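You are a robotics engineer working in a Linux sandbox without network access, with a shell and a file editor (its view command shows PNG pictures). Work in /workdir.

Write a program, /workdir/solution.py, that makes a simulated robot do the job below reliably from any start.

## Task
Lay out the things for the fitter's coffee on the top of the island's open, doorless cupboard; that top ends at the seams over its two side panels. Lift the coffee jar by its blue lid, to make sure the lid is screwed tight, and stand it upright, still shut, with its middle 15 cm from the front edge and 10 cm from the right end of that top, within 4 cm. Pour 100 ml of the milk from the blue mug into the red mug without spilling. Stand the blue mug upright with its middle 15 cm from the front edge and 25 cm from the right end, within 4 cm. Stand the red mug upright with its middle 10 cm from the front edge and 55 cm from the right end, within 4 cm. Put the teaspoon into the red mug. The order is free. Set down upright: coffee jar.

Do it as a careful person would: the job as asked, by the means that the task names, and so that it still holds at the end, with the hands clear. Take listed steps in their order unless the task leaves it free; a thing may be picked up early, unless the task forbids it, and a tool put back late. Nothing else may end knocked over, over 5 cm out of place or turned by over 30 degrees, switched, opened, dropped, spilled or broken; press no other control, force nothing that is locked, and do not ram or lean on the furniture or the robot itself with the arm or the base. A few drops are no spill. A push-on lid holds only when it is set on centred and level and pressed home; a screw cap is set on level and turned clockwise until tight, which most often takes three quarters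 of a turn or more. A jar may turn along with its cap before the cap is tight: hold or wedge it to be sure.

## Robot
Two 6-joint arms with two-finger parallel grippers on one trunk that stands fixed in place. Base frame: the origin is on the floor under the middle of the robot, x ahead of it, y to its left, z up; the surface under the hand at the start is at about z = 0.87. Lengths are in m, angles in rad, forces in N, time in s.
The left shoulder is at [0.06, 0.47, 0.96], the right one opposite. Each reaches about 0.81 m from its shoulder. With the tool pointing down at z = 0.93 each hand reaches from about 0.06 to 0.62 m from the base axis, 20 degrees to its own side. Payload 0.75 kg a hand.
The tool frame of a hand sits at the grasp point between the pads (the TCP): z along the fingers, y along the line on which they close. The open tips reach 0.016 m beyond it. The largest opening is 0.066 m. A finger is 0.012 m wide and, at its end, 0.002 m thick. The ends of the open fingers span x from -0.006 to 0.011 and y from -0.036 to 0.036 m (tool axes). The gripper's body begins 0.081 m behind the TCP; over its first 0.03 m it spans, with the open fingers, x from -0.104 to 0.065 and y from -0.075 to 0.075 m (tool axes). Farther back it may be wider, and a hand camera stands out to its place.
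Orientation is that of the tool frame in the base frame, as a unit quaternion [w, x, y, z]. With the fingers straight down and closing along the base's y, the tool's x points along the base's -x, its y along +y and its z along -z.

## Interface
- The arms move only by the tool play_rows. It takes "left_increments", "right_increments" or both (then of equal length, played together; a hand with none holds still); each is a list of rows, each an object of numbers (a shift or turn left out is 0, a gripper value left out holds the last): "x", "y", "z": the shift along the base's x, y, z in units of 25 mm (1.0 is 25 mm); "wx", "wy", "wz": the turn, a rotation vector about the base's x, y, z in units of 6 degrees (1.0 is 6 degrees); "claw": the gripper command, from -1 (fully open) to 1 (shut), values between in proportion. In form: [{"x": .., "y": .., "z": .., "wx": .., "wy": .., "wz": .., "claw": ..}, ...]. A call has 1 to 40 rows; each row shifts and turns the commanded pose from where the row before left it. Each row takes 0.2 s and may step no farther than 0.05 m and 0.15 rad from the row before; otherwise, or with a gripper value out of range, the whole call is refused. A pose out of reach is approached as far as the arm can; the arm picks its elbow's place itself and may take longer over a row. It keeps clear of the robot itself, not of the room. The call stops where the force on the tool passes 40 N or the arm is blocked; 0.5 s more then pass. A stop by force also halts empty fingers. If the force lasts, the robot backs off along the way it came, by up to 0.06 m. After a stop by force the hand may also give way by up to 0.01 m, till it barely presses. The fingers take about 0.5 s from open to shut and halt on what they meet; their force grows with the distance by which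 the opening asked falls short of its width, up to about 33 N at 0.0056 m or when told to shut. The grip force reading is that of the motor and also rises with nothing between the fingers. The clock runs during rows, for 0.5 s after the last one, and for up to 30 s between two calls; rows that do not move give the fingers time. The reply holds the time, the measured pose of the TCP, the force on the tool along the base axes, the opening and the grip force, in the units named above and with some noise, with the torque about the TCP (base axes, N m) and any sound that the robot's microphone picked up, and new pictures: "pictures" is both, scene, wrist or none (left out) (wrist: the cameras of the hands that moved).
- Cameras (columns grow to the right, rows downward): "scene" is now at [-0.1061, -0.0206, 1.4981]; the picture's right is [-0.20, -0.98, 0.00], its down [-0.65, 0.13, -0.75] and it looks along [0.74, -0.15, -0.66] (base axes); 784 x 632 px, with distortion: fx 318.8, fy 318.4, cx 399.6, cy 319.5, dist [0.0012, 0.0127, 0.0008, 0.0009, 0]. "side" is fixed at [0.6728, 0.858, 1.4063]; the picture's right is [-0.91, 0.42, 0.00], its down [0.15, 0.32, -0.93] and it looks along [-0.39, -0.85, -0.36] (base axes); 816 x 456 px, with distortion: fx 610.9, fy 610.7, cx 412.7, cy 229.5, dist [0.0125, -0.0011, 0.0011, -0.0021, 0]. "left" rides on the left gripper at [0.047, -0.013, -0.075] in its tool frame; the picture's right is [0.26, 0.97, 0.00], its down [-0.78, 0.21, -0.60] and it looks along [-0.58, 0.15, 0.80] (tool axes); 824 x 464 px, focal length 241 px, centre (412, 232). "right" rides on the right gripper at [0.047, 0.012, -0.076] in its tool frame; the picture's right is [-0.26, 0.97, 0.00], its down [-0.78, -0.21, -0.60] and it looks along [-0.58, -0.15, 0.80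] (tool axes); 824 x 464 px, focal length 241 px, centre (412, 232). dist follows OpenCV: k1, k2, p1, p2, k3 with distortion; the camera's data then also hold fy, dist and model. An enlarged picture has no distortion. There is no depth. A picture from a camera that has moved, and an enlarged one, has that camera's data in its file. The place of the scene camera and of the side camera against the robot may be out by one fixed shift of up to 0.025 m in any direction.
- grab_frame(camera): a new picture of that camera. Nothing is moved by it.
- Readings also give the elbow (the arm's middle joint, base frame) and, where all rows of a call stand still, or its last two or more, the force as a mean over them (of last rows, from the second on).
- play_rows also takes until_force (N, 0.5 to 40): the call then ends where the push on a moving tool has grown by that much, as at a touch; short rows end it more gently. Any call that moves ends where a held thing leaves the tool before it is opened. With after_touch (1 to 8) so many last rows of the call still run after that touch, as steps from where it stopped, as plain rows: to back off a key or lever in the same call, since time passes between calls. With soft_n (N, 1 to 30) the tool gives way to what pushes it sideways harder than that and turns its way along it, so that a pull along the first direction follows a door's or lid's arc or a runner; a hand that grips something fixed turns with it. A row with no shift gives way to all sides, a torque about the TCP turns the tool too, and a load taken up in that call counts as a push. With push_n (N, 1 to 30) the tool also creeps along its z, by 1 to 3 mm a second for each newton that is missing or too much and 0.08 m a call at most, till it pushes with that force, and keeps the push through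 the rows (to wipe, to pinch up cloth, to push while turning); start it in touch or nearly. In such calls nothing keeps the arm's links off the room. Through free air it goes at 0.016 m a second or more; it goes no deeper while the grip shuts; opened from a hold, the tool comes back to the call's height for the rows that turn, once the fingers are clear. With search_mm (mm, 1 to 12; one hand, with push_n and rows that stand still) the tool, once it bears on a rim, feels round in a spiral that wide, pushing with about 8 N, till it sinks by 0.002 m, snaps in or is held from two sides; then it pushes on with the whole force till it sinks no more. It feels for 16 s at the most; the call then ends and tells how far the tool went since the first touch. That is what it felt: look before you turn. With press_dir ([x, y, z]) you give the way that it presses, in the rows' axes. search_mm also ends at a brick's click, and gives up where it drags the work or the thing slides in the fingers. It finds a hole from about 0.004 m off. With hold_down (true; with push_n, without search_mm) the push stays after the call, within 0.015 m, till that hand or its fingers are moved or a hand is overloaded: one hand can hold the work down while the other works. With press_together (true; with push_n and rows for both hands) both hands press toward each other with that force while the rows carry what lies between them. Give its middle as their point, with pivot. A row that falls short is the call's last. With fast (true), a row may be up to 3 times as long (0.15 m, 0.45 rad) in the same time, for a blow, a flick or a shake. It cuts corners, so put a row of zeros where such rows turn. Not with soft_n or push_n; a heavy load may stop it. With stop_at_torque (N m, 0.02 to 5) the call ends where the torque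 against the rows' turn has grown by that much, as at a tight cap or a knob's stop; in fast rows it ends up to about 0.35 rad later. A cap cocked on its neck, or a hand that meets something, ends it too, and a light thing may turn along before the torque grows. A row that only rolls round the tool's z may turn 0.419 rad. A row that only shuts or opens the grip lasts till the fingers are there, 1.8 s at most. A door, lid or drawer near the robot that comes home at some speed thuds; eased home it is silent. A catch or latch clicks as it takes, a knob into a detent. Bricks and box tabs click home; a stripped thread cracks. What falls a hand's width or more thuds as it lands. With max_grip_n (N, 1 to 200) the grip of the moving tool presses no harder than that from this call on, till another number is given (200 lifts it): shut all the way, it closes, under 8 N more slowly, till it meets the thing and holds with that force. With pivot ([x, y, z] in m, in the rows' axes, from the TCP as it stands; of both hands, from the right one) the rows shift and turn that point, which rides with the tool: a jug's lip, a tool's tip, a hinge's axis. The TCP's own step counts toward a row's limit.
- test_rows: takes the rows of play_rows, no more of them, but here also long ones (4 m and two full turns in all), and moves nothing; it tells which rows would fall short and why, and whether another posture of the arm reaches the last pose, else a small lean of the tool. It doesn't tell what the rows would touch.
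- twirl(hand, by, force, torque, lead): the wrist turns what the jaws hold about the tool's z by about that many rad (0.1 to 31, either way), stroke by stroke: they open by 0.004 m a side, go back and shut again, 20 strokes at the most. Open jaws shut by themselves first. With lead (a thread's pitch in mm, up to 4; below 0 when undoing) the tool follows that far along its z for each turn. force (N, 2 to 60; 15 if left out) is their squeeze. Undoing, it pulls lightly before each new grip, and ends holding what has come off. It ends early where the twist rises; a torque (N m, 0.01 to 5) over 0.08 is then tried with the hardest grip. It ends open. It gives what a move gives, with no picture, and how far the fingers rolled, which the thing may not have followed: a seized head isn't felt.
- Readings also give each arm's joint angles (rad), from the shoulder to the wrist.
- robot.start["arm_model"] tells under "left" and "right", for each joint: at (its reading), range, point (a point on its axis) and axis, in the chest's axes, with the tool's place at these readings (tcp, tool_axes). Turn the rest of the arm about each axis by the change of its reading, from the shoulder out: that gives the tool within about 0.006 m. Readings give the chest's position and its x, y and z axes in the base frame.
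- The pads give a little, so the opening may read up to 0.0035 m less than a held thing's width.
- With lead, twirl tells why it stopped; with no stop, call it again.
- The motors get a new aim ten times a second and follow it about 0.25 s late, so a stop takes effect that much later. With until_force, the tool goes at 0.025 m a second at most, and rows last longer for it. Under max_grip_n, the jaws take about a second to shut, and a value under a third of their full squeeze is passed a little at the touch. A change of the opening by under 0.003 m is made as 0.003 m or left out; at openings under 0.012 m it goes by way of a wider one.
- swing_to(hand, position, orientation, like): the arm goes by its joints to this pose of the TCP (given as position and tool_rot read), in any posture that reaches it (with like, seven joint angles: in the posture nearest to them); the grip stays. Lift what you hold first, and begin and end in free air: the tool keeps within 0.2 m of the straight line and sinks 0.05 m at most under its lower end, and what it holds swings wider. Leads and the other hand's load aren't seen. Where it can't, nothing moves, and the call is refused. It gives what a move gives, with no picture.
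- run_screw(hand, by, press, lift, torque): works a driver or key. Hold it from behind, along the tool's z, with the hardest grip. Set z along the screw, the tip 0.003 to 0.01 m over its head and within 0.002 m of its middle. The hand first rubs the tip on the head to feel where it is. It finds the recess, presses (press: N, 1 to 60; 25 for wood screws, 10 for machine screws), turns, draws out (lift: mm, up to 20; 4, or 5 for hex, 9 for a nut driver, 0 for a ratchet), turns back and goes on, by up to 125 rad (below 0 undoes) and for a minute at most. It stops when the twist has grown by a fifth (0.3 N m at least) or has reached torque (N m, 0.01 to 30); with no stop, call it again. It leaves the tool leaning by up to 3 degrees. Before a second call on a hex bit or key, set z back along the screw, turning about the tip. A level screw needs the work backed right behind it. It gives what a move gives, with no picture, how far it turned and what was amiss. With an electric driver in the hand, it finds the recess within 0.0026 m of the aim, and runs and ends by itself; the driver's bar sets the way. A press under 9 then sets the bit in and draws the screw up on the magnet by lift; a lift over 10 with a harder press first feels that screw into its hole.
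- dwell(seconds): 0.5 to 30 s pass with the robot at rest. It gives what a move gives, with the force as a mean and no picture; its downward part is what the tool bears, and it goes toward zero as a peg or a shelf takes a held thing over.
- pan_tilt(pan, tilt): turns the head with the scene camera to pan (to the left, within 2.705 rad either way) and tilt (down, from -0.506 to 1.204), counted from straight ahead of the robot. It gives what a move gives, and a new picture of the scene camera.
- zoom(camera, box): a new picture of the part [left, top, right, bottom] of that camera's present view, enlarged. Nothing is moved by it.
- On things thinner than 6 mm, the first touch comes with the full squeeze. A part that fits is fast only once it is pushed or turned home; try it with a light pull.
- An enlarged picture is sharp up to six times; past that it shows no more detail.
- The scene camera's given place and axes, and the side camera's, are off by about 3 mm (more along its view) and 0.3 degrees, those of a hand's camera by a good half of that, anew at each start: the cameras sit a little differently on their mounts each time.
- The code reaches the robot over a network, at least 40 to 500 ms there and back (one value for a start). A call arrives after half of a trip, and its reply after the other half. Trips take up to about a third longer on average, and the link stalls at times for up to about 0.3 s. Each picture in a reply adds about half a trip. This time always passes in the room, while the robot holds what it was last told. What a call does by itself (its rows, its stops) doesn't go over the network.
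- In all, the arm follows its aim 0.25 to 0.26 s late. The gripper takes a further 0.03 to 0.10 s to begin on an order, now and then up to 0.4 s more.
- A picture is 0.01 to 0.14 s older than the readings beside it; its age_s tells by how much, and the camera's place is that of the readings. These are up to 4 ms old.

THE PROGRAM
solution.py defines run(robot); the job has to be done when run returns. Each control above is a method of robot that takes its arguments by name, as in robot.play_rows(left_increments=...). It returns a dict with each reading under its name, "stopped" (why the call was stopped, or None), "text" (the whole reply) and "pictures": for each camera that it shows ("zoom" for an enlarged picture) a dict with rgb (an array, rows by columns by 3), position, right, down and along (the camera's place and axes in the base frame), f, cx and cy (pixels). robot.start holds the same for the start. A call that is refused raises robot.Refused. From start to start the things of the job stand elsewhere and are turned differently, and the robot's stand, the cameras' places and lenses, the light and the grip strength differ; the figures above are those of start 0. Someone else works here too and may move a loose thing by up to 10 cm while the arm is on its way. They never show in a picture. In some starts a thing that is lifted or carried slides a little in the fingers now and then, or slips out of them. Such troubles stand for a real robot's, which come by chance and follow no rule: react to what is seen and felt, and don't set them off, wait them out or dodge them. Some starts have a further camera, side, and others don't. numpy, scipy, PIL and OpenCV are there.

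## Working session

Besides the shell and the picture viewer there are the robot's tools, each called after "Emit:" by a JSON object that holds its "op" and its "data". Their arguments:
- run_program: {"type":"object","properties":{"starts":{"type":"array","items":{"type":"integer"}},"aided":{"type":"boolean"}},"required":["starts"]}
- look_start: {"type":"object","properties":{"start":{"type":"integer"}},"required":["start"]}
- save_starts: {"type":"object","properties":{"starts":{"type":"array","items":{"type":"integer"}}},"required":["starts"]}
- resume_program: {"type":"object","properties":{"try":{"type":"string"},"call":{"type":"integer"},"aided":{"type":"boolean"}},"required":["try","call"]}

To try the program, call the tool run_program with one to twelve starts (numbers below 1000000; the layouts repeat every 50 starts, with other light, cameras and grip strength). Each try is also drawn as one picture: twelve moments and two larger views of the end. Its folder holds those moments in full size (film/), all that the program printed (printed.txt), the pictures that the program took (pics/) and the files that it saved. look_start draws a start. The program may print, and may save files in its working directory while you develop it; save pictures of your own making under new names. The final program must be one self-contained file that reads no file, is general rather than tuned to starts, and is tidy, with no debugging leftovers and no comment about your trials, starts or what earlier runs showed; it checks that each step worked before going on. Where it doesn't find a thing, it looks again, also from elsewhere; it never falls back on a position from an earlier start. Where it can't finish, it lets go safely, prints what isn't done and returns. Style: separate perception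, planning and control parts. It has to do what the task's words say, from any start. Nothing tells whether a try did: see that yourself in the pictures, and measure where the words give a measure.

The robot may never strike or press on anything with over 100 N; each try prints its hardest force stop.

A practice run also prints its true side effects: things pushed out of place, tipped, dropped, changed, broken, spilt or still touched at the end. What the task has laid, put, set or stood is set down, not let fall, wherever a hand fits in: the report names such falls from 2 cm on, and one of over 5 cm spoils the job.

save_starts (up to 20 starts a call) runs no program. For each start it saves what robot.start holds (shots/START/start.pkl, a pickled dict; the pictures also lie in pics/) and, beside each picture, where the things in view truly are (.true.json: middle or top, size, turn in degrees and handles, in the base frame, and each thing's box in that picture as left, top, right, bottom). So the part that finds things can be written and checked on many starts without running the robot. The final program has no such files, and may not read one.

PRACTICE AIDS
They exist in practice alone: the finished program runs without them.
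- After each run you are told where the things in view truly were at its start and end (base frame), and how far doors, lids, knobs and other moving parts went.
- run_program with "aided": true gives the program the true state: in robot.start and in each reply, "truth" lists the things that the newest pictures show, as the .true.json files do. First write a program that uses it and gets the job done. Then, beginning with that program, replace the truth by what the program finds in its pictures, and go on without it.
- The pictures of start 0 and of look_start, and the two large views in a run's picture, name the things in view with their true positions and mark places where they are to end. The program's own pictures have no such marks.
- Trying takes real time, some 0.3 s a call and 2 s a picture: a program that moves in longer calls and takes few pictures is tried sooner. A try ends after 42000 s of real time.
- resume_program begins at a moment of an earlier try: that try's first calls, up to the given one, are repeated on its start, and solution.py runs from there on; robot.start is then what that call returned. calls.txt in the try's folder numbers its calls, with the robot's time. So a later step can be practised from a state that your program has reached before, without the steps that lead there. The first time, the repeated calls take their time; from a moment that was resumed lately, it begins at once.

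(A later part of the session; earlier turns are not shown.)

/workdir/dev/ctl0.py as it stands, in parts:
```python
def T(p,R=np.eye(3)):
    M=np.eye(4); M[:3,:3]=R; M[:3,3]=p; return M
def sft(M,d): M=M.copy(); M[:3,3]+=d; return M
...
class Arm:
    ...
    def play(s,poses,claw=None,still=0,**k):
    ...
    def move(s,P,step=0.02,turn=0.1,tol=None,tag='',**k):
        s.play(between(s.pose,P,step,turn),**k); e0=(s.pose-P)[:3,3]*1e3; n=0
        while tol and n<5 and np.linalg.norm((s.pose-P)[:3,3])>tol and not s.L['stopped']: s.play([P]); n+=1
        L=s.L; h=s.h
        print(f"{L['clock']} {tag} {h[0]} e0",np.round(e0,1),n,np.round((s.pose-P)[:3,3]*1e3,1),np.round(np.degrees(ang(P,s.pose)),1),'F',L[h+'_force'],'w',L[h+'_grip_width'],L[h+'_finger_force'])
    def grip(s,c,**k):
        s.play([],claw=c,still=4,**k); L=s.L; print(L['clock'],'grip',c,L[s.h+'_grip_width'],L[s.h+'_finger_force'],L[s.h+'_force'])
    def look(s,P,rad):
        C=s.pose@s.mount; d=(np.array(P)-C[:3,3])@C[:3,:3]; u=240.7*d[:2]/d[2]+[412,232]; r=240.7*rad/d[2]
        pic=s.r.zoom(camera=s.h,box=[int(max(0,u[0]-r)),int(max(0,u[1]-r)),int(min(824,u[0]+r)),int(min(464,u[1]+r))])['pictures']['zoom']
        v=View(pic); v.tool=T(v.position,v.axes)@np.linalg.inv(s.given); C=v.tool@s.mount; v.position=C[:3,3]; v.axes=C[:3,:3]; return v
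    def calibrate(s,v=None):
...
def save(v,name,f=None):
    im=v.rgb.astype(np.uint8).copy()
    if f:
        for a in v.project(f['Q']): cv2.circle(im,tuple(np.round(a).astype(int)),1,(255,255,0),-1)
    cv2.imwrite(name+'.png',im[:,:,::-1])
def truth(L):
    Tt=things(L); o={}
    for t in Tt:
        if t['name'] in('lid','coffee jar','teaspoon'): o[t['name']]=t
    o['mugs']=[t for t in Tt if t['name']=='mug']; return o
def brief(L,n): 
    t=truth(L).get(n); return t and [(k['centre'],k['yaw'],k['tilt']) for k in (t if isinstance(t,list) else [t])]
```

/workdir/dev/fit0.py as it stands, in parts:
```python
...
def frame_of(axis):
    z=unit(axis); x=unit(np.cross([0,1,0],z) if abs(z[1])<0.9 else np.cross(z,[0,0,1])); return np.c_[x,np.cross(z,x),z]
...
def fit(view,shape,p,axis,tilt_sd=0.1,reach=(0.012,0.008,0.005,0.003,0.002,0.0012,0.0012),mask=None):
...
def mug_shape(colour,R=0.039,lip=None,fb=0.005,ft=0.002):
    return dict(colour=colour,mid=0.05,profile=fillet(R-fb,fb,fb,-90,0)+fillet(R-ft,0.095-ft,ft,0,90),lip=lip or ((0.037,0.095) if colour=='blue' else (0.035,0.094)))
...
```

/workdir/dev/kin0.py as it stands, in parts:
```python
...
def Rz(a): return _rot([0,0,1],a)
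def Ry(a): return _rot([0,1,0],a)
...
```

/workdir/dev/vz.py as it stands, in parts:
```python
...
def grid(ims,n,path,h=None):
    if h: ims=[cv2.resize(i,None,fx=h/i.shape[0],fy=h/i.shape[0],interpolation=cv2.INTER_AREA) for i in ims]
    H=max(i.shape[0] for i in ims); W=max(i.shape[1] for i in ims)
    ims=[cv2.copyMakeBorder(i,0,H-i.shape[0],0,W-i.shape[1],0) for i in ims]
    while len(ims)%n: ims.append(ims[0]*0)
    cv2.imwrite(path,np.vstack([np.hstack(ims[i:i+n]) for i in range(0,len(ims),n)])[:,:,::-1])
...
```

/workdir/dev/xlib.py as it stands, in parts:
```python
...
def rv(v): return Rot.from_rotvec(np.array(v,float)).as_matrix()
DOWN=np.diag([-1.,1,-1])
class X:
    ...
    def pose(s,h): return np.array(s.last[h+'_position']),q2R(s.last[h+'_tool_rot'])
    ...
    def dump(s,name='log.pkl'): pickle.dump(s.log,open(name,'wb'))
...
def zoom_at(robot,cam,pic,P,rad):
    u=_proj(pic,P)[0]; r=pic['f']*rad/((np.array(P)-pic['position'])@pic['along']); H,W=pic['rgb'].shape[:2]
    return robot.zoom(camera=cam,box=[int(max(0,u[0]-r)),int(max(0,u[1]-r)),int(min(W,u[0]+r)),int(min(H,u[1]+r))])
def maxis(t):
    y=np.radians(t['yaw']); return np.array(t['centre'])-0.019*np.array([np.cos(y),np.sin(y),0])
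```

Emit:
{"op": "run_program", "data": {"starts": [2], "aided": true}}

```text
start 2: the program ran to its end; ended at 42 s after 50 calls; force stops 0; side effects: none; picture: runs/006_start2/film.png
truly, at the start (base frame, m): coffee jar middle [0.484, -0.261, 0.951], turned -163.0 degrees; island open cupboard top top [0.4, -0.075, 0.87], turned -90.0 degrees; mug middle [0.402, 0.14, 0.917], turned 180.0 degrees; mug middle [0.392, -0.024, 0.917], turned -84.0 degrees; teaspoon middle [0.339, -0.12, 0.877], turned 175.0 degrees; lid middle [0.484, -0.261, 1.023], turned -163.0 degrees
truly, at the end (base frame, m): coffee jar middle [0.426, -0.325, 0.951], turned -162.0 degrees; island open cupboard top top [0.4, -0.075, 0.87], turned -90.0 degrees; mug middle [0.402, 0.14, 0.917], turned 180.0 degrees; mug middle [0.392, -0.024, 0.917], turned -84.0 degrees; teaspoon middle [0.339, -0.12, 0.877], turned 175.0 degrees; lid middle [0.426, -0.325, 1.023], turned -162.0 degrees; long spirit level middle [0.599, -0.511, 0.898], turned 92.0 degrees
4, -0.261, 0.951], -163.0, 0)]
15.5  r e0 [-0.   0.4 -0.3] 0 [-0.   0.4 -0.3] [ 0.  -0.1  0. ] F [-18.7, -7.5, -8.3] w 0.066 0.0
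lid [ 0.4845 -0.2661  1.0207] [0.8713 0.6835] 0.96 rel tip mm [-1.2  0.2 -5.6]
  true [([0.484, -0.261, 1.023], -163.0, 0)] [([0.484, -0.261, 0.951], -163.0, 0)]
17.4 grip 1 0.064 26.1 [-10.6, -3.2, 0.6]
lid [ 0.4851 -0.2666  1.0208] [0.9467 0.621 ] 0.96 rel tip mm [-1.1 -0.1 -5.6]
  true [([0.485, -0.261, 1.023], -163.0, 0)] [([0.484, -0.261, 0.951], -163.0, 0)]
20.9  r e0 [ 2.6  0.6 -0.2] 2 [-0.5 -0.1  0.5] [-0.1 -0.1 -0.1] F [22.1, 11.1, 2.4] w 0.064 25.6
lid [ 0.484  -0.2665  1.0414] [0.9394 0.5071] 0.98 rel tip mm [-1.2 -0.2 -5.5]
  true [([0.483, -0.261, 1.044], -163.0, 0)] [([0.483, -0.261, 0.972], -163.0, 0)]
 allow a turn about the tool's z of: [2.967, -2.967]
chest position: [0.0001, 0.0001, 0.96]
chest axes: [[1.0, 0.0, -0.0001], [0.0, 1.0, 0.0001], [0.0001, -0.0001, 1.0]]
head pan, tilt: [-0.03, 0.688]
27.5  r e0 [-1.3  1.4  1.5] 5 [-0.3  0.1 -0.8] [-0.1 -0.3  0.2] F [3.2, 0.8, 2.4] w 0.064 26.2
lid [ 0.4244 -0.3264  1.0403] [0.7942 0.7275] 0.98 rel tip mm [-1.2 -0.1 -5.6]
  true [([0.424, -0.322, 1.043], -163.0, 0)] [([0.425, -0.322, 0.971], -163.0, 0)]
28.9  r e0 [-0.2  0.2 -2. ] 0 [-0.2  0.2 -2. ] [0. 0. 0.] F [2.7, 0.9, 3.2] w 0.064 26.1
30.1  r e0 [ 0.4  0.  -2.4] 0 [ 0.4  0.  -2.4] [-0.1 -0.2  0.1] F [3.3, 1.6, 3.3] w 0.064 25.9
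31.4  r e0 [ 0.4  0.1 -2.1] 0 [ 0.4  0.1 -2.1] [ 0.1 -0.1  0. ] F [2.0, 0.9, 3.6] w 0.064 26.0
32.5  r e0 [2.1 1.  2.2] 0 [2.1 1.  2.2] [ 0.2 -0.5 -0. ] F [8.9, 4.0, 15.3] w 0.064 25.8
33.7  r e0 [1.4 0.6 4.4] 0 [1.4 0.6 4.4] [ 0.2 -0.8 -0.1] F [6.8, 2.9, 17.6] w 0.064 26.6
35.0  r e0 [0.2 0.1 3.9] 0 [0.2 0.1 3.9] [ 0.4 -0.7  0. ] F [6.2, 3.0, 22.4] w 0.064 25.6
36.2  r e0 [1.9 1.  4.2] 0 [1.9 1.  4.2] [ 0.3 -0.9 -0.1] F [7.2, 2.9, 26.0] w 0.064 25.2
  true [([0.431, -0.319, 1.024], -163.0, 2)] [([0.429, -0.32, 0.952], -163.0, 2)]
37.7 grip -1 0.066 0.0 [3.7, 1.6, 7.5]
lid [ 0.4274 -0.3259  1.0203] [0.9895 0.9789] 0.97 rel tip mm [ -2.6  -0.5 -18. ]
  true [([0.426, -0.322, 1.023], -162.0, 0)] [([0.426, -0.322, 0.951], -162.0, 0)]
39.6  r e0 [-0.6  1.   0. ] 0 [-0.6  1.   0. ] [ 0.5 -0.5  0.2] F [12.0, 6.5, 15.0] w 0.066 0.0
  true [([0.406, -0.33, 1.026], -162.0, 8)] [([0.415, -0.326, 0.954], -162.0, 8)]
41.5  r e0 [ -2.2  -3.  -12.9] 0 [ -2.2  -3.  -12.9] [-1.   1.8 -0.3] F [-1.5, 1.0, -9.3] w 0.066 0.1
  true [([0.426, -0.325, 1.023], -162.0, 0)] [([0.426, -0.325, 0.951], -162.0, 0)]
```

```bash
cd /workdir; head -16 runs/006_start2/printed.txt; python3 - <<'E'
exec(open('dev/vz.py').read())
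import glob
f=sorted(glob.glob('runs/006_start2/a*.png')); z=[p for p in sorted(glob.glob('runs/006_start2/pics/*zoom.png'))]
z=[cv2.imread(p)[:,:,::-1] for p in z]; z=[i[:,180:640] for i in z if i.shape[0]==453]
grid([cv2.imread(f[i])[:,150:674,::-1] for i in(1,2,4,8)]+[z[i] for i in(0,3,6,8)],4,'v.png',h=380)
E
```

```text
mount [ 4.5374 -1.9818 -4.0776] 0.18157896466660214
3.0 hover r e0 [ 0.5  1.5 -2.4] 0 [ 0.5  1.5 -2.4] [-0.3  0.2  0.1] F [-19.4, -8.2, -11.8] w 0.066 0.1
lid [ 0.4821 -0.269   1.0218] [0.1841 0.2631] 0.89 rel tip mm [20.1 -6.2 65.3]
9.0  r e0 [ 1.9 -0.3 -2.6] 5 [ 0.4  0.5 -2.1] [-0.   0.2 -0.1] F [18.5, 9.3, 5.8] w 0.066 0.1
lid [ 0.482  -0.2658  1.0198] [0.3555 0.6379] 0.98 rel tip mm [-11.4   3.8  29.1]
11.9  r e0 [-0.9 -0.9  1.3] 1 [-0.2  0.3 -0.6] [ 0.1 -0.   0.1] F [-15.2, -7.7, -5.5] w 0.066 0.0
lid [ 0.4837 -0.2644  1.0201] [0.8927 0.8448] 0.98 rel tip mm [-17.9   0.8  -2. ]
  true [([0.484, -0.261, 1.023], -163.0, 0)] [([0.484, -0.261, 0.951], -163.0, 0)]
13.8  r e0 [ 1.   0.2 -0.3] 0 [ 1.   0.2 -0.3] [-0.  -0.3  0. ] F [-15.6, -8.7, -8.2] w 0.066 0.1
lid [ 0.4843 -0.2655  1.0203] [0.932  0.7979] 0.97 rel tip mm [-8.4  0.3 -4. ]
  true [([0.484, -0.261, 1.023], -163.0, 0)] [([0.484, -0.261, 0.951], -163.0, 0)]
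15.5  r e0 [-0.   0.4 -0.3] 0 [-0.   0.4 -0.3] [ 0.  -0.1  0. ] F [-18.7, -7.5, -8.3] w 0.066 0.0
lid [ 0.4845 -0.2661  1.0207] [0.8713 0.6835] 0.96 rel tip mm [-1.2  0.2 -5.6]
  true [([0.484, -0.261, 1.023], -163.0, 0)] [([0.484, -0.261, 0.951], -163.0, 0)]
17.4 grip 1 0.064 26.1 [-10.6, -3.2, 0.6]
lid [ 0.4851 -0.2666  1.0208] [0.9467 0.621 ] 0.96 rel tip mm [-1.1 -0.1 -5.6]
```

View /workdir/v.png

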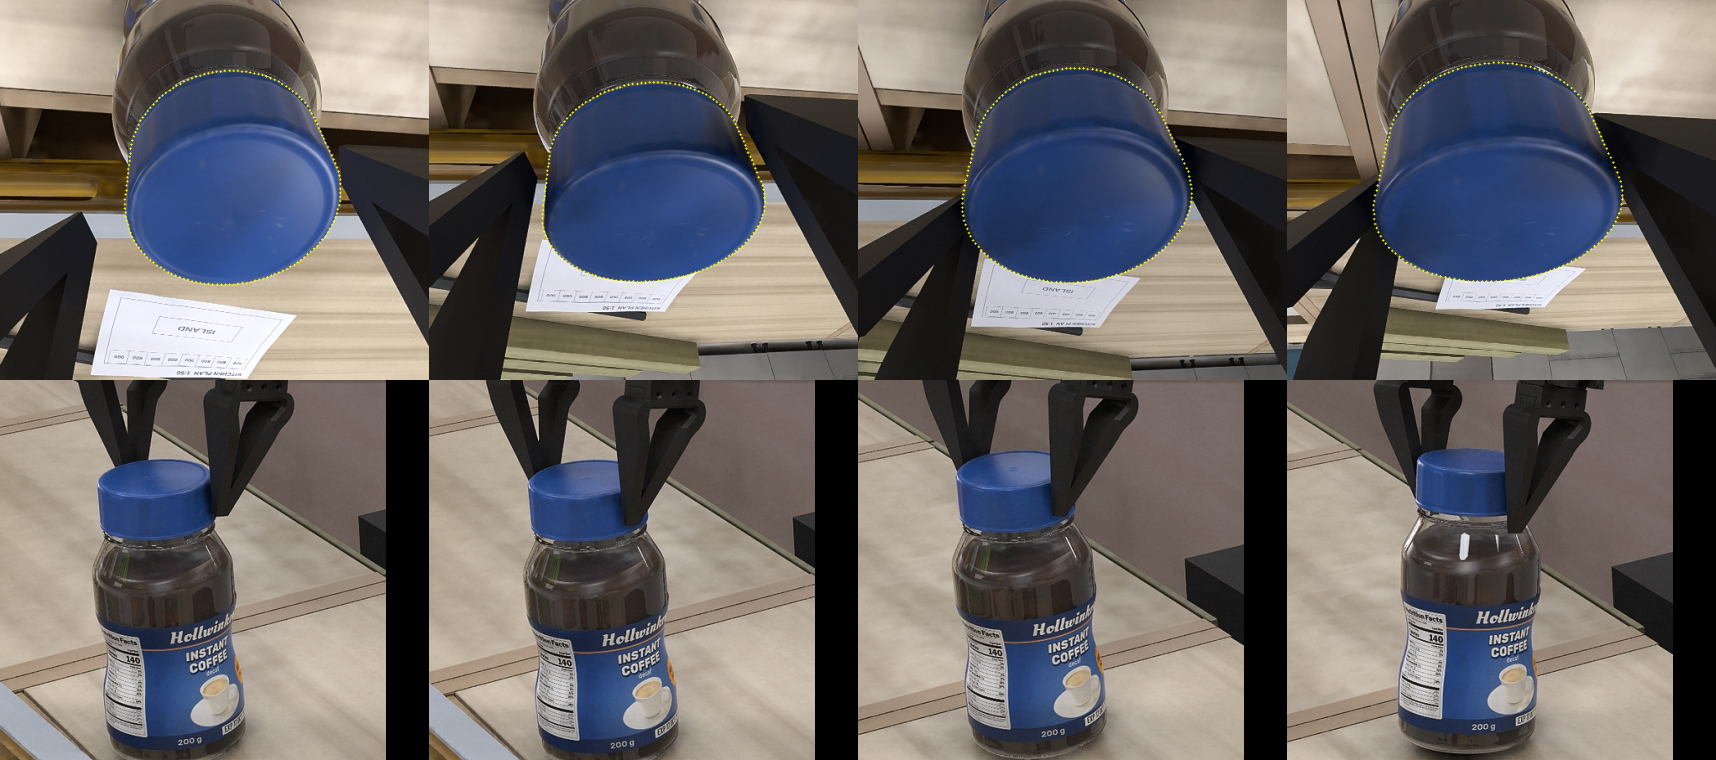

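```bash
cd /workdir; cat > dev/e6.py <<'E'
def run(robot):
    A=Arm(robot,'left'); A.calibrate(); P=robot.start['pictures']; tr=truth(robot.start)
    blue,red=sorted([maxis(t)-[0,0,0.047] for t in tr['mugs']],key=lambda p:-p[1]); tip=np.array([0.0032,0,0.016])
    def see(n,p,col='blue',axis=[0,0,1]):
        v=A.look(p+0.07*np.array(axis),0.06); f=fit(v,mug_shape(col),p,axis,tilt_sd=0.01,reach=(0.015,0.01,0.006)); f=fit(v,mug_shape(col),f['p'],axis)
        R=v.tool[:3,:3]; print(n,f['p'],np.degrees(f['axis'][:2]),round(f['good'],2),'in tool: rim',np.round((f['p']+0.095*f['axis']-v.tool[:3,3])@R*1e3,1),np.round(np.degrees(f['axis']@R)[:2],1)); save(v,n,f); return f
    def sc(p,cam='scene'):
        L=zoom_at(robot,cam,P[cam],p,0.13); print('  true',brief(L,'mugs'))
    A.move(T([0.33,0.2,1.12],DOWN))
    R=Rz(np.radians(9))@DOWN
    A.move(T(blue+[0,0,0.15],R)); f=see('a0',blue); blue=f['p']; ax=f['axis']
    fix=Rot.align_vectors([ax],[[0,0,1]])[0].as_matrix(); R=fix@R
    at=lambda depth:T(blue+(0.095-depth)*ax-0.037*R[:,1]-R@tip,R)
    A.move(at(-0.02),claw=0.0); f=see('a1',blue); blue=f['p']
    A.move(at(0.03),step=0.008,tol=0.001); see('a2',blue)
    A.grip(1); f=see('a3',blue); sc(blue)
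    A.load=0.45; hold=np.linalg.inv(A.pose)@T(f['p'],frame_of(f['axis']))
    def held(n):
        M=A.pose@hold; see(n,M[:3,3],axis=M[:3,2]); sc(M[:3,3]+0.05*M[:3,2])
    A.move(sft(A.pose,[0,0,0.02]),step=0.005); held('a4')
    A.move(sft(A.pose,[0,0,0.09]),step=0.01); held('a5')
    az=np.radians(30); u=np.array([np.cos(az),np.sin(az),0]); R0=Rz(az-np.pi/2)@DOWN; lip=np.array([0.0032,0.076,-0.014]); spot=red+[0,0,0.095+0.02]-0.02*u
    def pour(th,d=[0,0,0]):
        R=rv(np.cross([0,0,1],u)*np.radians(th))@R0; return T(spot+d-R@lip,R)
    A.move(pour(15,np.array([0,0,0.07])-0.04*u),step=0.01,turn=0.06); held('a6')
    A.move(pour(35,[0,0,0.02]),step=0.01,turn=0.04); held('a7')
    for th in(45,50,55,60,65,70):
        A.move(pour(th),step=0.005,turn=0.01,tag=str(th)); sc(spot); sc(spot,'side'); print(repr(A.L['text'][-60:])); robot.dwell(seconds=2); held(f'b{th}')
    A.move(pour(35,[0,0,0.02]),step=0.01,turn=0.04); held('a8')
    A.move(pour(0,np.array([0,0,0.09])-0.04*u),step=0.01,turn=0.06); held('a9')
    A.move(at(0.03-0.11),step=0.01,turn=0.06)
    A.move(at(0.03),step=0.005,tol=0.001); A.load=0; A.grip(0.0); sc(blue)
    A.move(at(-0.05),step=0.01,claw=0); A.grip(-1)
    R=Rz(-0.7)@Ry(-0.2)@DOWN
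    A.move(T(blue+[0,0,0.16],R)); see('c0',blue); A.move(T(red+[0,0,0.16],R)); see('c1',red,'red')
E
cat dev/xlib.py dev/kin0.py dev/fit0.py dev/ctl0.py dev/e6.py > solution.py
```

```text
(no output)
```

Emit:
{"op": "run_program", "data": {"starts": [4], "aided": true}}

```text
start 4: the program ran to its end; ended at 123 s after 80 calls; force stops 0; side effects: spilled 6 ml or g; something was spilt; picture: runs/007_start4/film.png
truly, at the start (base frame, m): coffee jar middle [0.498, -0.249, 0.951], turned -80.0 degrees; island open cupboard top top [0.4, -0.025, 0.87], turned -90.0 degrees; mug middle [0.445, 0.214, 0.917], turned 9.0 degrees; mug middle [0.378, 0.104, 0.917], turned -179.0 degrees; teaspoon middle [0.359, -0.1, 0.877], turned 124.0 degrees; lid middle [0.498, -0.249, 1.023], turned -80.0 degrees
truly, at the end (base frame, m): coffee jar middle [0.498, -0.249, 0.951], turned -80.0 degrees; island open cupboard top top [0.4, -0.025, 0.87], turned -90.0 degrees; mug middle [0.445, 0.214, 0.917], turned 10.0 degrees; mug middle [0.378, 0.104, 0.917], turned -178.0 degrees; teaspoon middle [0.359, -0.1, 0.877], turned 124.0 degrees; lid middle [0.498, -0.249, 1.023], turned -80.0 degrees; battery two release catch middle [0.542, 0.441, 0.908], turned to -0.0 degrees (shut 0.0, open 12.0); tool battery middle [0.536, 0.498, 0.908], turned -86.0 degrees
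truly, parts that move: battery two release catch turns from 0 (shut) to 12 (open) degrees: -0 at the start, -0 to -0 on the way, -0 at the end; cordless drill chuck turns from 0 (shut) to 360 (open) degrees: -0 at the start, -0 to -0 on the way, -0 at the end; cordless drill trigger slides from 0 (shut) to 9 (open) mm: -0 at the start, -0 to -0 on the way, -0 at the end
tool: rim [  3.1  35.8 -13.2] [-0.2 -0.2]
  true [([0.334, 0.049, 0.988], -61.0, 61), ([0.378, 0.104, 0.917], -178.0, 0)]
73.8 65 l e0 [ 3.9  1.3 -1. ] 0 [ 3.9  1.3 -1. ] [-0.   0.1  0. ] F [-17.7, 10.7, -7.3] w 0.0037 23.4
  true [([0.337, 0.048, 0.997], -61.0, 66), ([0.378, 0.104, 0.917], -178.0, 0)]
  true [([0.337, 0.048, 0.997], -61.0, 66), ([0.378, 0.104, 0.917], -178.0, 0)]
', 1.0, 0.0], [0.0, 0.0, 1.0]]\nhead pan, tilt: [0.051, 0.845]'
b65 [0.2936 0.044  0.9809] [44.973  26.0791] 0.58 in tool: rim [  3.2  35.8 -13.3] [-0.1 -0.1]
  true [([0.338, 0.048, 0.997], -61.0, 66), ([0.378, 0.104, 0.917], -178.0, 0)]
81.9 70 l e0 [ 1.2  1.3 -4.9] 0 [ 1.2  1.3 -4.9] [ 0.7  0.7 -0.1] F [-6.5, 2.0, -1.4] w 0.0036 22.9
  true [([0.335, 0.05, 0.998], -61.0, 71), ([0.378, 0.104, 0.917], -178.0, 0)]
  true [([0.335, 0.05, 0.998], -61.0, 71), ([0.378, 0.104, 0.917], -178.0, 0)]
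', 1.0, 0.0], [0.0, 0.0, 1.0]]\nhead pan, tilt: [0.051, 0.845]'
b70 [0.29   0.0456 0.9853] [46.9063 26.7494] 0.59 in tool: rim [  3.3  35.8 -13.4] [-0.  -0.1]
  true [([0.335, 0.05, 0.997], -61.0, 71), ([0.378, 0.104, 0.917], -178.0, 0)]
91.3  l e0 [2.5 2.3 0.4] 0 [2.5 2.3 0.4] [-0.   0.1 -0. ] F [20.5, -19.0, 2.2] w 0.0036 22.9
a8 [0.3056 0.0533 0.9498] [28.4818 16.5362] 0.59 in tool: rim [  3.2  35.8 -13.3] [ 0. -0.]
  true [([0.337, 0.05, 0.985], -60.0, 36), ([0.378, 0.104, 0.917], -178.0, 0)]
95.7  l e0 [-0.9 -3.4  0.5] 0 [-0.9 -3.4  0.5] [-0.5  0.3 -0.3] F [-8.0, 16.5, -10.2] w 0.0037 22.2
a9 [0.3087 0.0506 0.9792] [0.3204 0.4963] 0.6 in tool: rim [  3.1  35.8 -13.2] [-0.1  0.2]
  true [([0.319, 0.035, 1.024], -60.0, 2), ([0.378, 0.104, 0.917], -178.0, 0)]
102.3  l e0 [ 1.7 -2.6  0.6] 0 [ 1.7 -2.6  0.6] [ 0.2 -0.4 -0. ] F [-17.2, 13.1, -13.6] w 0.0037 22.8
108.9  l e0 [ 0.8  1.  -0.6] 1 [ 0.5  0.6 -0.3] [ 0.1 -0.1  0.2] F [12.5, -9.2, -4.6] w 0.0037 22.6
110.8 grip 0.0 0.0326 0.0 [15.3, -12.0, 0.0]
  true [([0.445, 0.214, 0.917], 10.0, 0), ([0.378, 0.104, 0.917], -178.0, 0)]
113.9  l e0 [ 0.4 -0.6  5.7] 0 [ 0.4 -0.6  5.7] [-0.5 -0.9 -0.3] F [-16.0, 12.3, -8.3] w 0.0326 0.0
116.6 grip -1 0.0656 0.0 [2.0, -1.6, 2.0]
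119.3  l e0 [ 0.4  1.1 -1.8] 0 [ 0.4  1.1 -1.8] [ 0.4  0.4 -0.1] F [14.2, -11.2, 4.3] w 0.0656 0.0
c0 [0.4275 0.2106 0.8734] [-1.3554  0.6632] 0.92 in tool: rim [13.  -2.3 61.9] [-9.4 -0.3]
122.3  l e0 [ 2.2 -1.1  2.5] 0 [ 2.2 -1.1  2.5] [ 0.1 -0.6 -0.2] F [-8.7, 10.6, -5.9] w 0.0656 0.0
c1 [0.3935 0.1035 0.8731] [0.9668 1.2394] 0.54 in tool: rim [17.1 -1.2 61.8] [-11.6   1.8]
```

```bash
cd /workdir; grep -v "head pan" runs/007_start4/printed.txt | uniq | sed 's/, (\[0.378.*//' | head -34; python3 - <<'E'
exec(open('dev/vz.py').read())
import glob
d='runs/007_start4/'
z=[cv2.imread(p)[:,:,::-1] for p in sorted(glob.glob(d+'pics/*zoom.png'))]; sc=[i[:,74:710] for i in z if i.shape[0]==636]; sd=[i[:,180:633] for i in z if i.shape[0]==453]
w=lambda n:cv2.imread(d+n+'.png')[:,180:644,::-1]
print(len(sc),len(sd))
grid([sc[0],sc[4],sc[7],sc[9],sc[15],sd[1],sd[2],sd[3],sd[4],sd[5],w('a3'),w('b45'),w('b65'),w('c0'),w('c1')],5,'v.png',h=380)
E
```

```text
mount [-1.6152  0.4781  0.8874] 0.12787663801354981
2.2  l e0 [ 1.5  0.  -2.7] 0 [ 1.5  0.  -2.7] [0.5 0.3 0. ] F [11.7, -12.4, 9.1] w 0.066 0.1
4.8  l e0 [1.  0.2 1.5] 0 [1.  0.2 1.5] [-0.2 -0.   0.1] F [-12.0, 8.3, -3.7] w 0.066 0.0
a0 [0.427  0.2101 0.8739] [-1.1805  0.4445] 0.88 in tool: rim [ 2.6 -0.3 52.4] [1.  0.3]
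6.9  l e0 [0.1 0.  1.3] 0 [0.1 0.  1.3] [-0.2 -0.   0.3] F [-12.8, 10.8, -3.8] w 0.033 0.1
a1 [0.4272 0.2114 0.8738] [-0.8524 -0.9177] 0.7 in tool: rim [ 3.1 36.2 37. ] [-0.3 -1.5]
15.5  l e0 [-0.9  1.6 -0.9] 5 [ 0.6 -0.1 -0.7] [0.2 0.  0.3] F [0.1, 0.1, 3.1] w 0.033 0.1
a2 [0.4276 0.2112 0.8727] [-0.8233 -0.8418] 0.6 in tool: rim [  3.   34.7 -13.8] [-0.2 -1.1]
18.1 grip 1 0.0037 22.9 [2.4, -1.0, 4.4]
a3 [0.4273 0.2114 0.8725] [-0.8429 -0.8554] 0.57 in tool: rim [  2.9  35.1 -14.3] [-0.  -1.2]
  true [([0.445, 0.214, 0.917], 9.0, 0)
21.3  l e0 [ 0.1 -1.2  0.8] 0 [ 0.1 -1.2  0.8] [-0.1  0.1 -0. ] F [2.0, -1.6, -13.1] w 0.0037 23.1
a4 [0.4273 0.208  0.893 ] [-1.0636  0.8511] 0.55 in tool: rim [  3.1  35.8 -13.2] [-0.   0.5]
  true [([0.445, 0.212, 0.938], 9.0, 2)
25.3  l e0 [-0.2  0.6 -2.3] 0 [-0.2  0.6 -2.3] [-0.2 -0.2 -0. ] F [-17.9, 13.3, -14.7] w 0.0037 23.0
a5 [0.4278 0.2087 0.9799] [-1.2456  1.0752] 0.55 in tool: rim [  3.1  35.9 -13.1] [0.1 0.5]
  true [([0.445, 0.212, 1.025], 9.0, 2)
31.7  l e0 [-0.1 -2.2 -0.3] 0 [-0.1 -2.2 -0.3] [0.2 0.1 0.1] F [-12.8, 19.8, -14.9] w 0.0037 23.4
a6 [0.2885 0.0406 0.973 ] [13.2716  7.4821] 0.59 in tool: rim [  3.1  36.  -13.2] [0.1 0.4]
  true [([0.309, 0.03, 1.015], -60.0, 16)
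35.7  l e0 [-0.9  0.6 -2.9] 0 [-0.9  0.6 -2.9] [ 0.6  0.3 -0.2] F [-0.3, -1.1, 0.3] w 0.0037 23.1
a7 [0.3018 0.0521 0.9469] [28.9462 16.0157] 0.58 in tool: rim [  3.1  35.9 -13.2] [0.  0.2]
  true [([0.334, 0.049, 0.981], -61.0, 36)
41.6 45 l e0 [-3.   0.2 -2.6] 0 [-3.   0.2 -2.6] [ 0.4  0.9 -0.9] F [-5.8, 1.1, 0.0] w 0.0037 23.2
  true [([0.328, 0.047, 0.973], -61.0, 47)
b45 [0.291  0.0475 0.9437] [36.1105 19.4914] 0.6 in tool: rim [  3.2  35.7 -13.3] [-0.1 -0.3]
  true [([0.328, 0.047, 0.973], -61.0, 47)
49.5 50 l e0 [ 2.4  0.8 -1.3] 0 [ 2.4  0.8 -1.3] [-0.4 -0.  -0.4] F [-10.1, 7.3, -5.6] w 0.0037 23.1
  true [([0.335, 0.047, 0.98], -61.0, 51)
b50 [0.2957 0.0454 0.9536] [38.1707 22.0795] 0.61 in tool: rim [  3.3  35.8 -13.3] [-0. -0.]
  true [([0.334, 0.047, 0.98], -61.0, 51)
57.6 55 l e0 [ 3.3  0.7 -2.2] 0 [ 3.3  0.7 -2.2] [ 0.1  0.2 -0.1] F [-20.7, 14.0, -10.0] w 0.0037 23.2
  true [([0.335, 0.047, 0.985], -61.0, 56)
b55 [0.2945 0.0451 0.9616] [40.7911 23.3858] 0.55 in tool: rim [  3.2  35.8 -13.2] [-0.1 -0.1]
20 6
```

View /workdir/v.png

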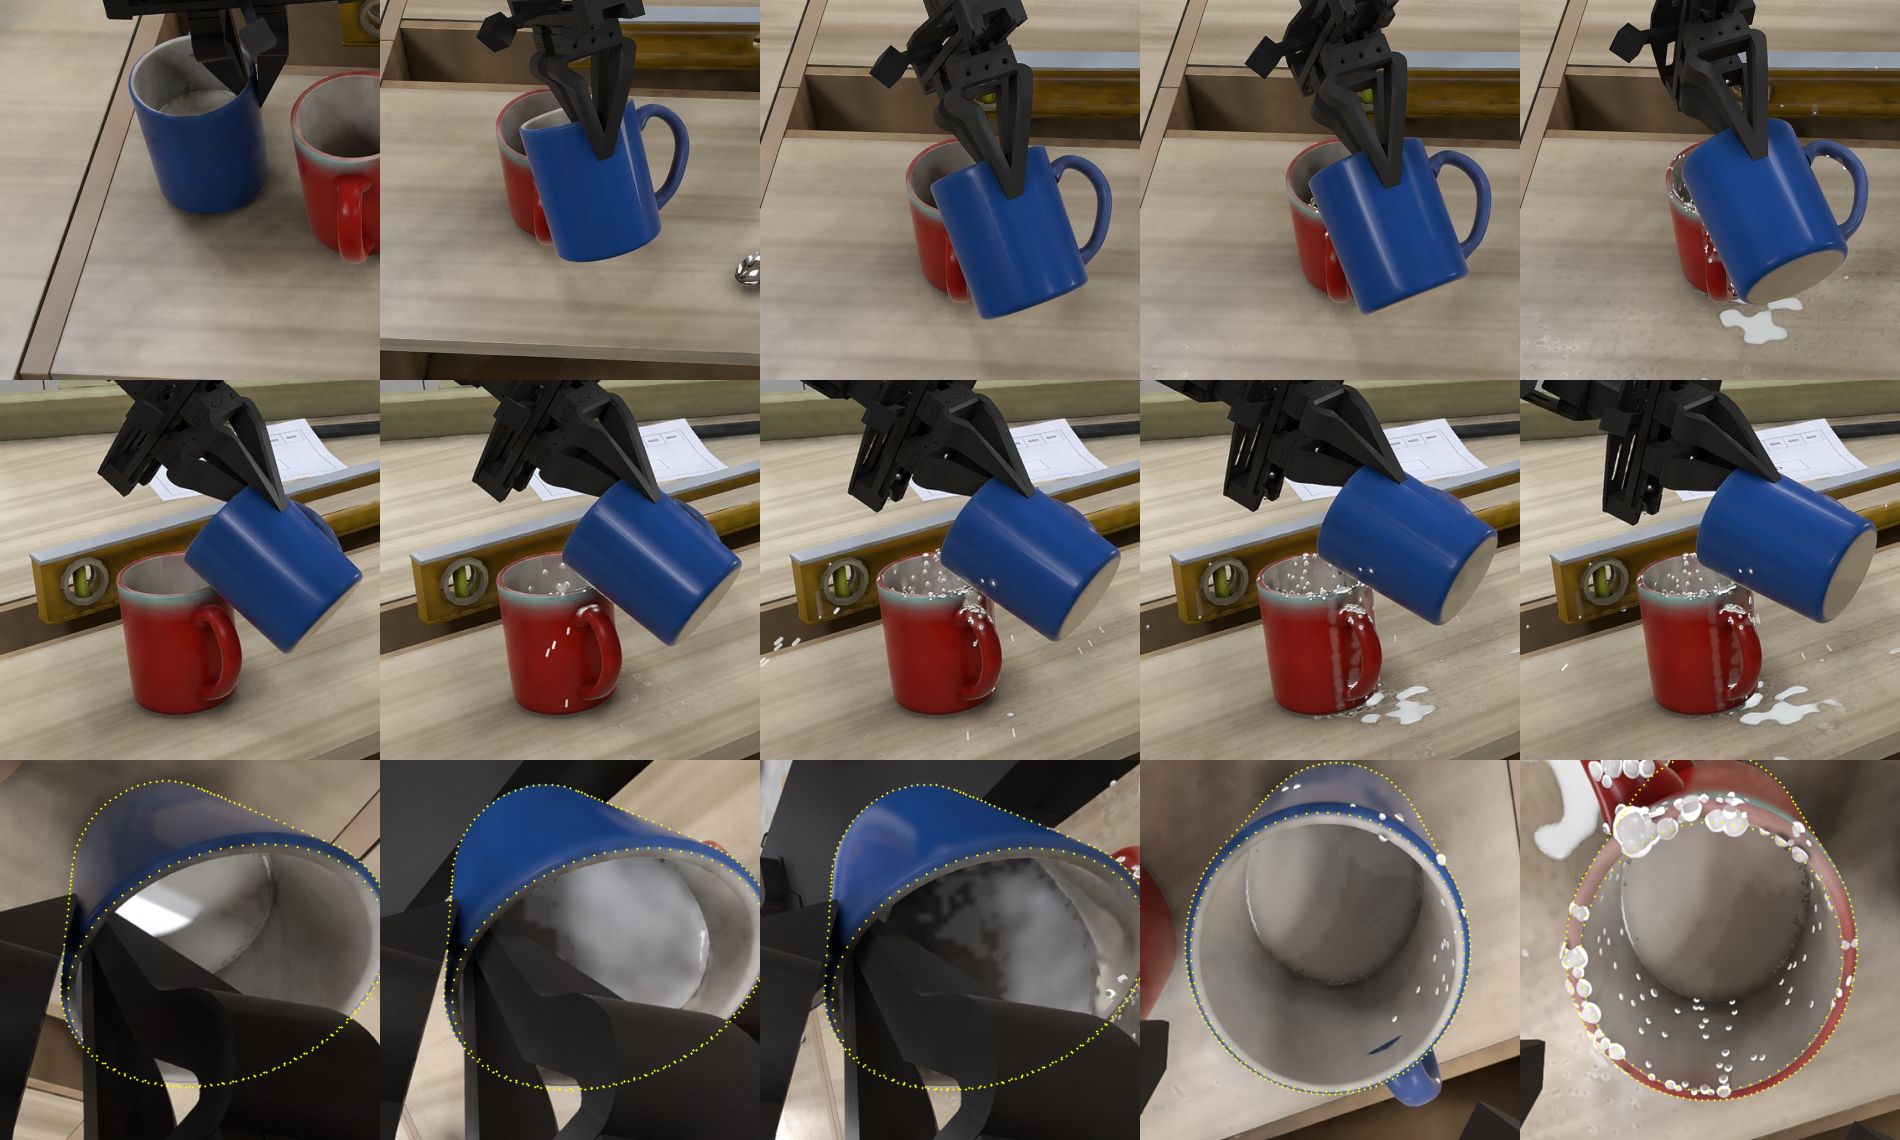

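```bash
cd /workdir; python3 - <<'E'
exec(open('dev/vz.py').read())
import glob
d='runs/007_start4/'
z=[cv2.imread(p)[:,:,::-1] for p in sorted(glob.glob(d+'pics/*zoom.png'))]; sd=[i[140:400,220:560] for i in z if i.shape[0]==453]
w=lambda n:cv2.imread(d+n+'.png')[:,384:824,::-1][30:366]
grid([sd[2],sd[3],sd[4],w('b50'),w('b55'),w('b60')],3,'v.png',h=450)
E
grep -n "play_rows" runs/007_start4/calls.txt | sed -n 18,30p; ls runs/007_start4/film
```

```text
46:46 65.7 s play_rows
52:52 73.8 s play_rows
58:58 81.9 s play_rows
64:64 91.3 s play_rows
67:67 95.7 s play_rows
70:70 102.3 s play_rows
71:71 107.8 s play_rows
72:72 108.9 s play_rows
73:73 110.8 s play_rows
75:75 113.9 s play_rows
76:76 116.6 s play_rows
77:77 119.3 s play_rows
79:79 122.3 s play_rows
00_0s.png
01_11s.png
02_25s.png
03_32s.png
04_42s.png
05_55s.png
06_70s.png
07_82s.png
08_92s.png
09_102s.png
10_114s.png
11_123s.png
```

View /workdir/v.png

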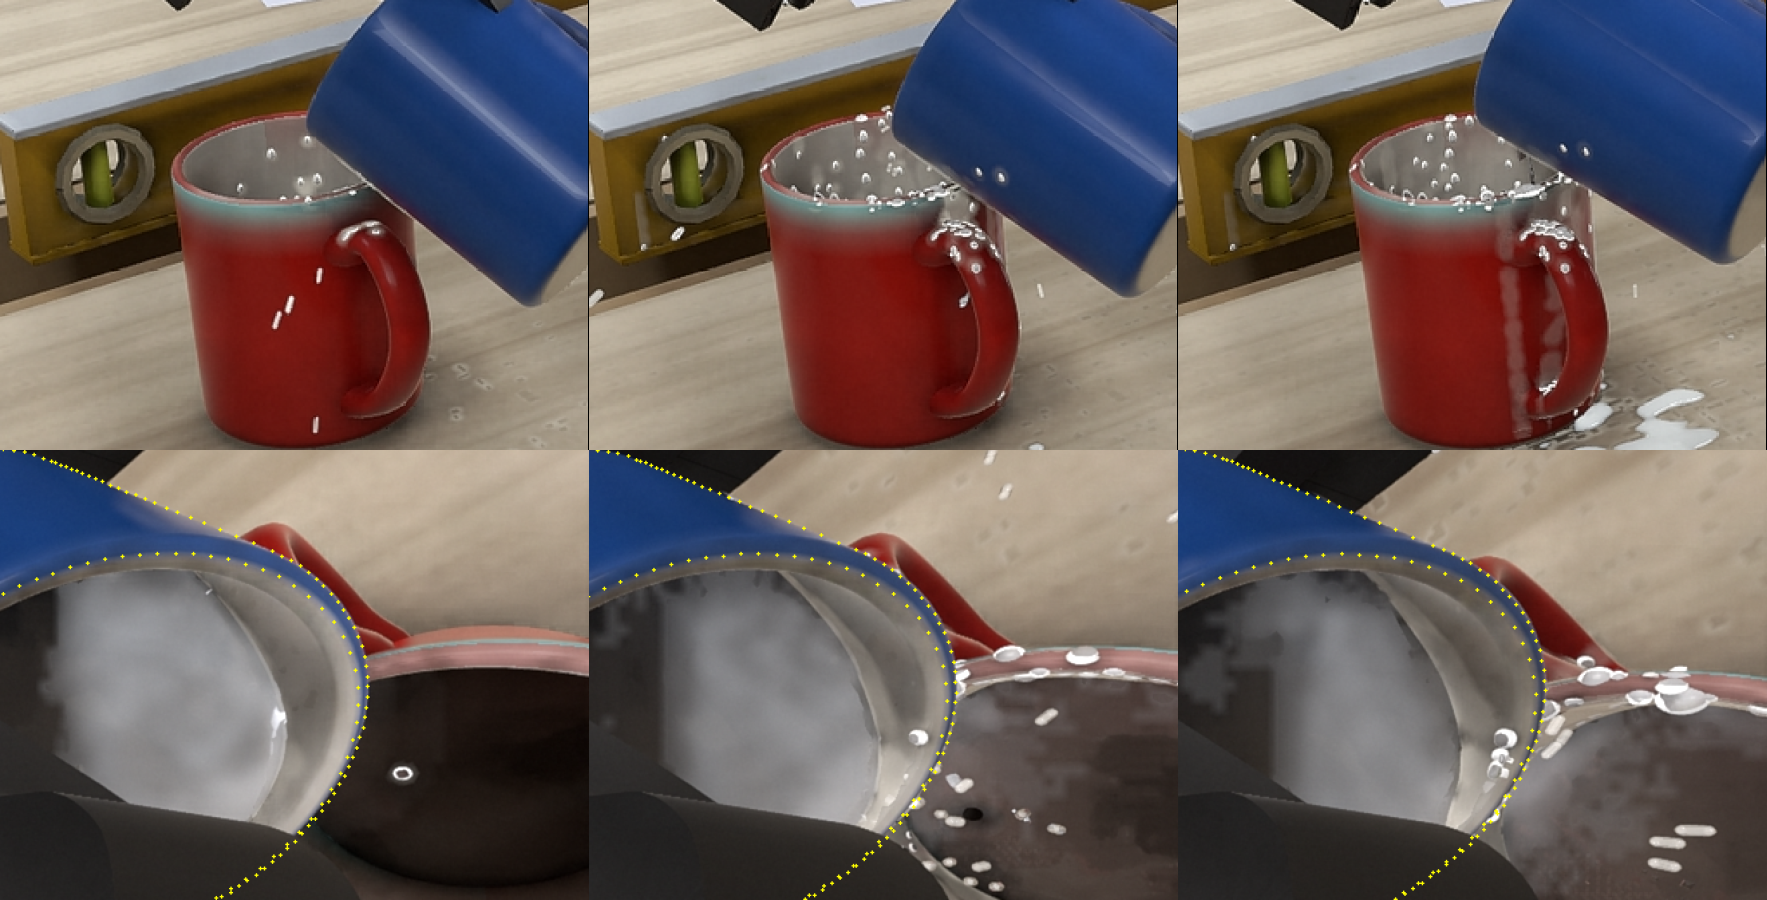

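```bash
cd /workdir; cat > dev/e7.py <<'E'
S_IN=0.039; RATE=2.0; END=68; HOLD=6
def run(robot):
    A=Arm(robot,'left'); A.calibrate(); P=robot.start['pictures']; tr=truth(robot.start)
    blue,red=sorted([maxis(t)-[0,0,0.047] for t in tr['mugs']],key=lambda p:-p[1]); tip=np.array([0.0032,0,0.016])
    import io,contextlib
    def see(n,p,col='blue',axis=[0,0,1]):
        v=A.look(p+0.07*np.array(axis),0.06); f=fit(v,mug_shape(col),p,axis,tilt_sd=0.01,reach=(0.015,0.01,0.006)); f=fit(v,mug_shape(col),f['p'],axis)
        save(v,n); pickle.dump((v,f),open(n+'.pkl','wb')) if False else None; return f
    def sc(p,cam='scene'):
        L=zoom_at(robot,cam,P[cam],p,0.11); return brief(L,'mugs')[0]
    with contextlib.redirect_stdout(io.StringIO()):
        A.move(T([0.33,0.2,1.12],DOWN))
        R=Rz(np.radians(9))@DOWN
        A.move(T(blue+[0,0,0.15],R)); f=see('a0',blue); blue=f['p']; ax=f['axis']
        fix=Rot.align_vectors([ax],[[0,0,1]])[0].as_matrix(); R=fix@R
        at=lambda depth:T(blue+(0.095-depth)*ax-0.037*R[:,1]-R@tip,R)
        A.move(at(-0.02),claw=0.0)
        A.move(at(0.025),step=0.008,tol=0.002)
        A.grip(1); A.load=0.45
        A.move(sft(A.pose,[0,0,0.11]),step=0.01)
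        az=np.radians(30); u=np.array([np.cos(az),np.sin(az),0]); R0=Rz(az-np.pi/2)@DOWN; lip=np.array([0.0032,0.075,-0.008]); spot=red+[0,0,0.095]+(S_IN-0.039)*u
        def pour(th,d=[0,0,0]):
            R=rv(np.cross([0,0,1],u)*np.radians(th))@R0; return T(spot+d+[0,0,0.012+min(0.1,S_IN/np.tan(np.radians(max(th,1))))]-R@lip,R)
        A.move(pour(15,np.array([0,0,0.0])-0.04*u),step=0.01,turn=0.06)
        A.move(pour(35,[0,0,0.0]),step=0.01,turn=0.04)
        A.move(pour(45),step=0.005,turn=0.03,tol=0.002)
    print(sc(spot,'side'))
    A.play([pour(th) for th in np.arange(45+RATE,END+0.01,RATE)]); print(A.L['clock'],sc(spot,'side'))
    for k in range(HOLD): print(sc(spot,'side'))
    A.play([pour(th) for th in np.arange(END-5,34,-5)]); print(A.L['clock'],sc(spot,'side'))
    with contextlib.redirect_stdout(io.StringIO()):
        A.move(pour(0,np.array([0,0,0.0])-0.04*u),step=0.01,turn=0.06)
        A.move(at(0.025-0.11),step=0.01,turn=0.06)
        A.move(at(0.025),step=0.005,tol=0.002); A.load=0; A.grip(0.0); sc(red)
        A.move(at(-0.05),step=0.01,claw=0); A.grip(-1)
        R=Rz(-0.7)@Ry(-0.2)@DOWN
        A.move(T(blue+[0,0,0.16],R)); see('c0',blue); A.move(T(red+[0,0,0.16],R)); see('c1',red,'red')
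E
cat dev/xlib.py dev/kin0.py dev/fit0.py dev/ctl0.py dev/e7.py > solution.py
cat > dev/showpour.py <<'E'
exec(open('dev/vz.py').read())
import glob
d=sorted(glob.glob('runs/*'))[-1]+'/'
z=[cv2.imread(p)[:,:,::-1] for p in sorted(glob.glob(d+'pics/*zoom.png'))]; sc=[i[:,74:710] for i in z if i.shape[0]==636]; sd=[i[:,180:633] for i in z if i.shape[0]==453]
w=lambda n:cv2.imread(d+n+'.png')[:,180:644,::-1]
grid([sd[1],sd[3],sd[-2],sd[-1],sc[-1],w('a0'),w('c0'),w('c1')],4,'v.png',h=420)
E
```

```text
(no output)
```

Emit:
{"op": "run_program", "data": {"starts": [4], "aided": true}}

```text
start 4: the program ran to its end; ended at 65 s after 34 calls; force stops 0; side effects: none; picture: runs/008_start4/film.png
truly, at the start (base frame, m): coffee jar middle [0.498, -0.249, 0.951], turned -80.0 degrees; island open cupboard top top [0.4, -0.025, 0.87], turned -90.0 degrees; mug middle [0.445, 0.214, 0.917], turned 9.0 degrees; mug middle [0.378, 0.104, 0.917], turned -179.0 degrees; teaspoon middle [0.359, -0.1, 0.877], turned 124.0 degrees; lid middle [0.498, -0.249, 1.023], turned -80.0 degrees
truly, at the end (base frame, m): coffee jar middle [0.498, -0.249, 0.951], turned -80.0 degrees; island open cupboard top top [0.4, -0.025, 0.87], turned -90.0 degrees; mug middle [0.444, 0.212, 0.917], turned 9.0 degrees; mug middle [0.378, 0.104, 0.917], turned -179.0 degrees; teaspoon middle [0.359, -0.1, 0.877], turned 124.0 degrees; lid middle [0.498, -0.249, 1.023], turned -80.0 degrees; battery two release catch middle [0.542, 0.441, 0.908], turned to -0.0 degrees (shut 0.0, open 12.0); tool battery middle [0.536, 0.498, 0.908], turned -86.0 degrees
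truly, parts that move: battery two release catch turns from 0 (shut) to 12 (open) degrees: -0 at the start, -0 to -0 on the way, -0 at the end; cordless drill chuck turns from 0 (shut) to 360 (open) degrees: -0 at the start, -0 to -0 on the way, -0 at the end; cordless drill trigger slides from 0 (shut) to 9 (open) mm: -0 at the start, -0 to -0 on the way, -0 at the end
mount [-1.6152  0.4781  0.8874] 0.12787663801354981
([0.353, 0.057, 1.007], -61.0, 46)
28.8 ([0.353, 0.059, 1.01], -61.0, 68)
([0.353, 0.059, 1.01], -61.0, 68)
([0.353, 0.059, 1.009], -61.0, 68)
([0.353, 0.059, 1.009], -61.0, 68)
([0.353, 0.059, 1.009], -61.0, 68)
([0.353, 0.059, 1.009], -61.0, 68)
([0.353, 0.059, 1.009], -61.0, 68)
35.1 ([0.355, 0.058, 1.015], -61.0, 39)
```

```bash
cd /workdir; python3 dev/showpour.py
```

```text
(no output)
```

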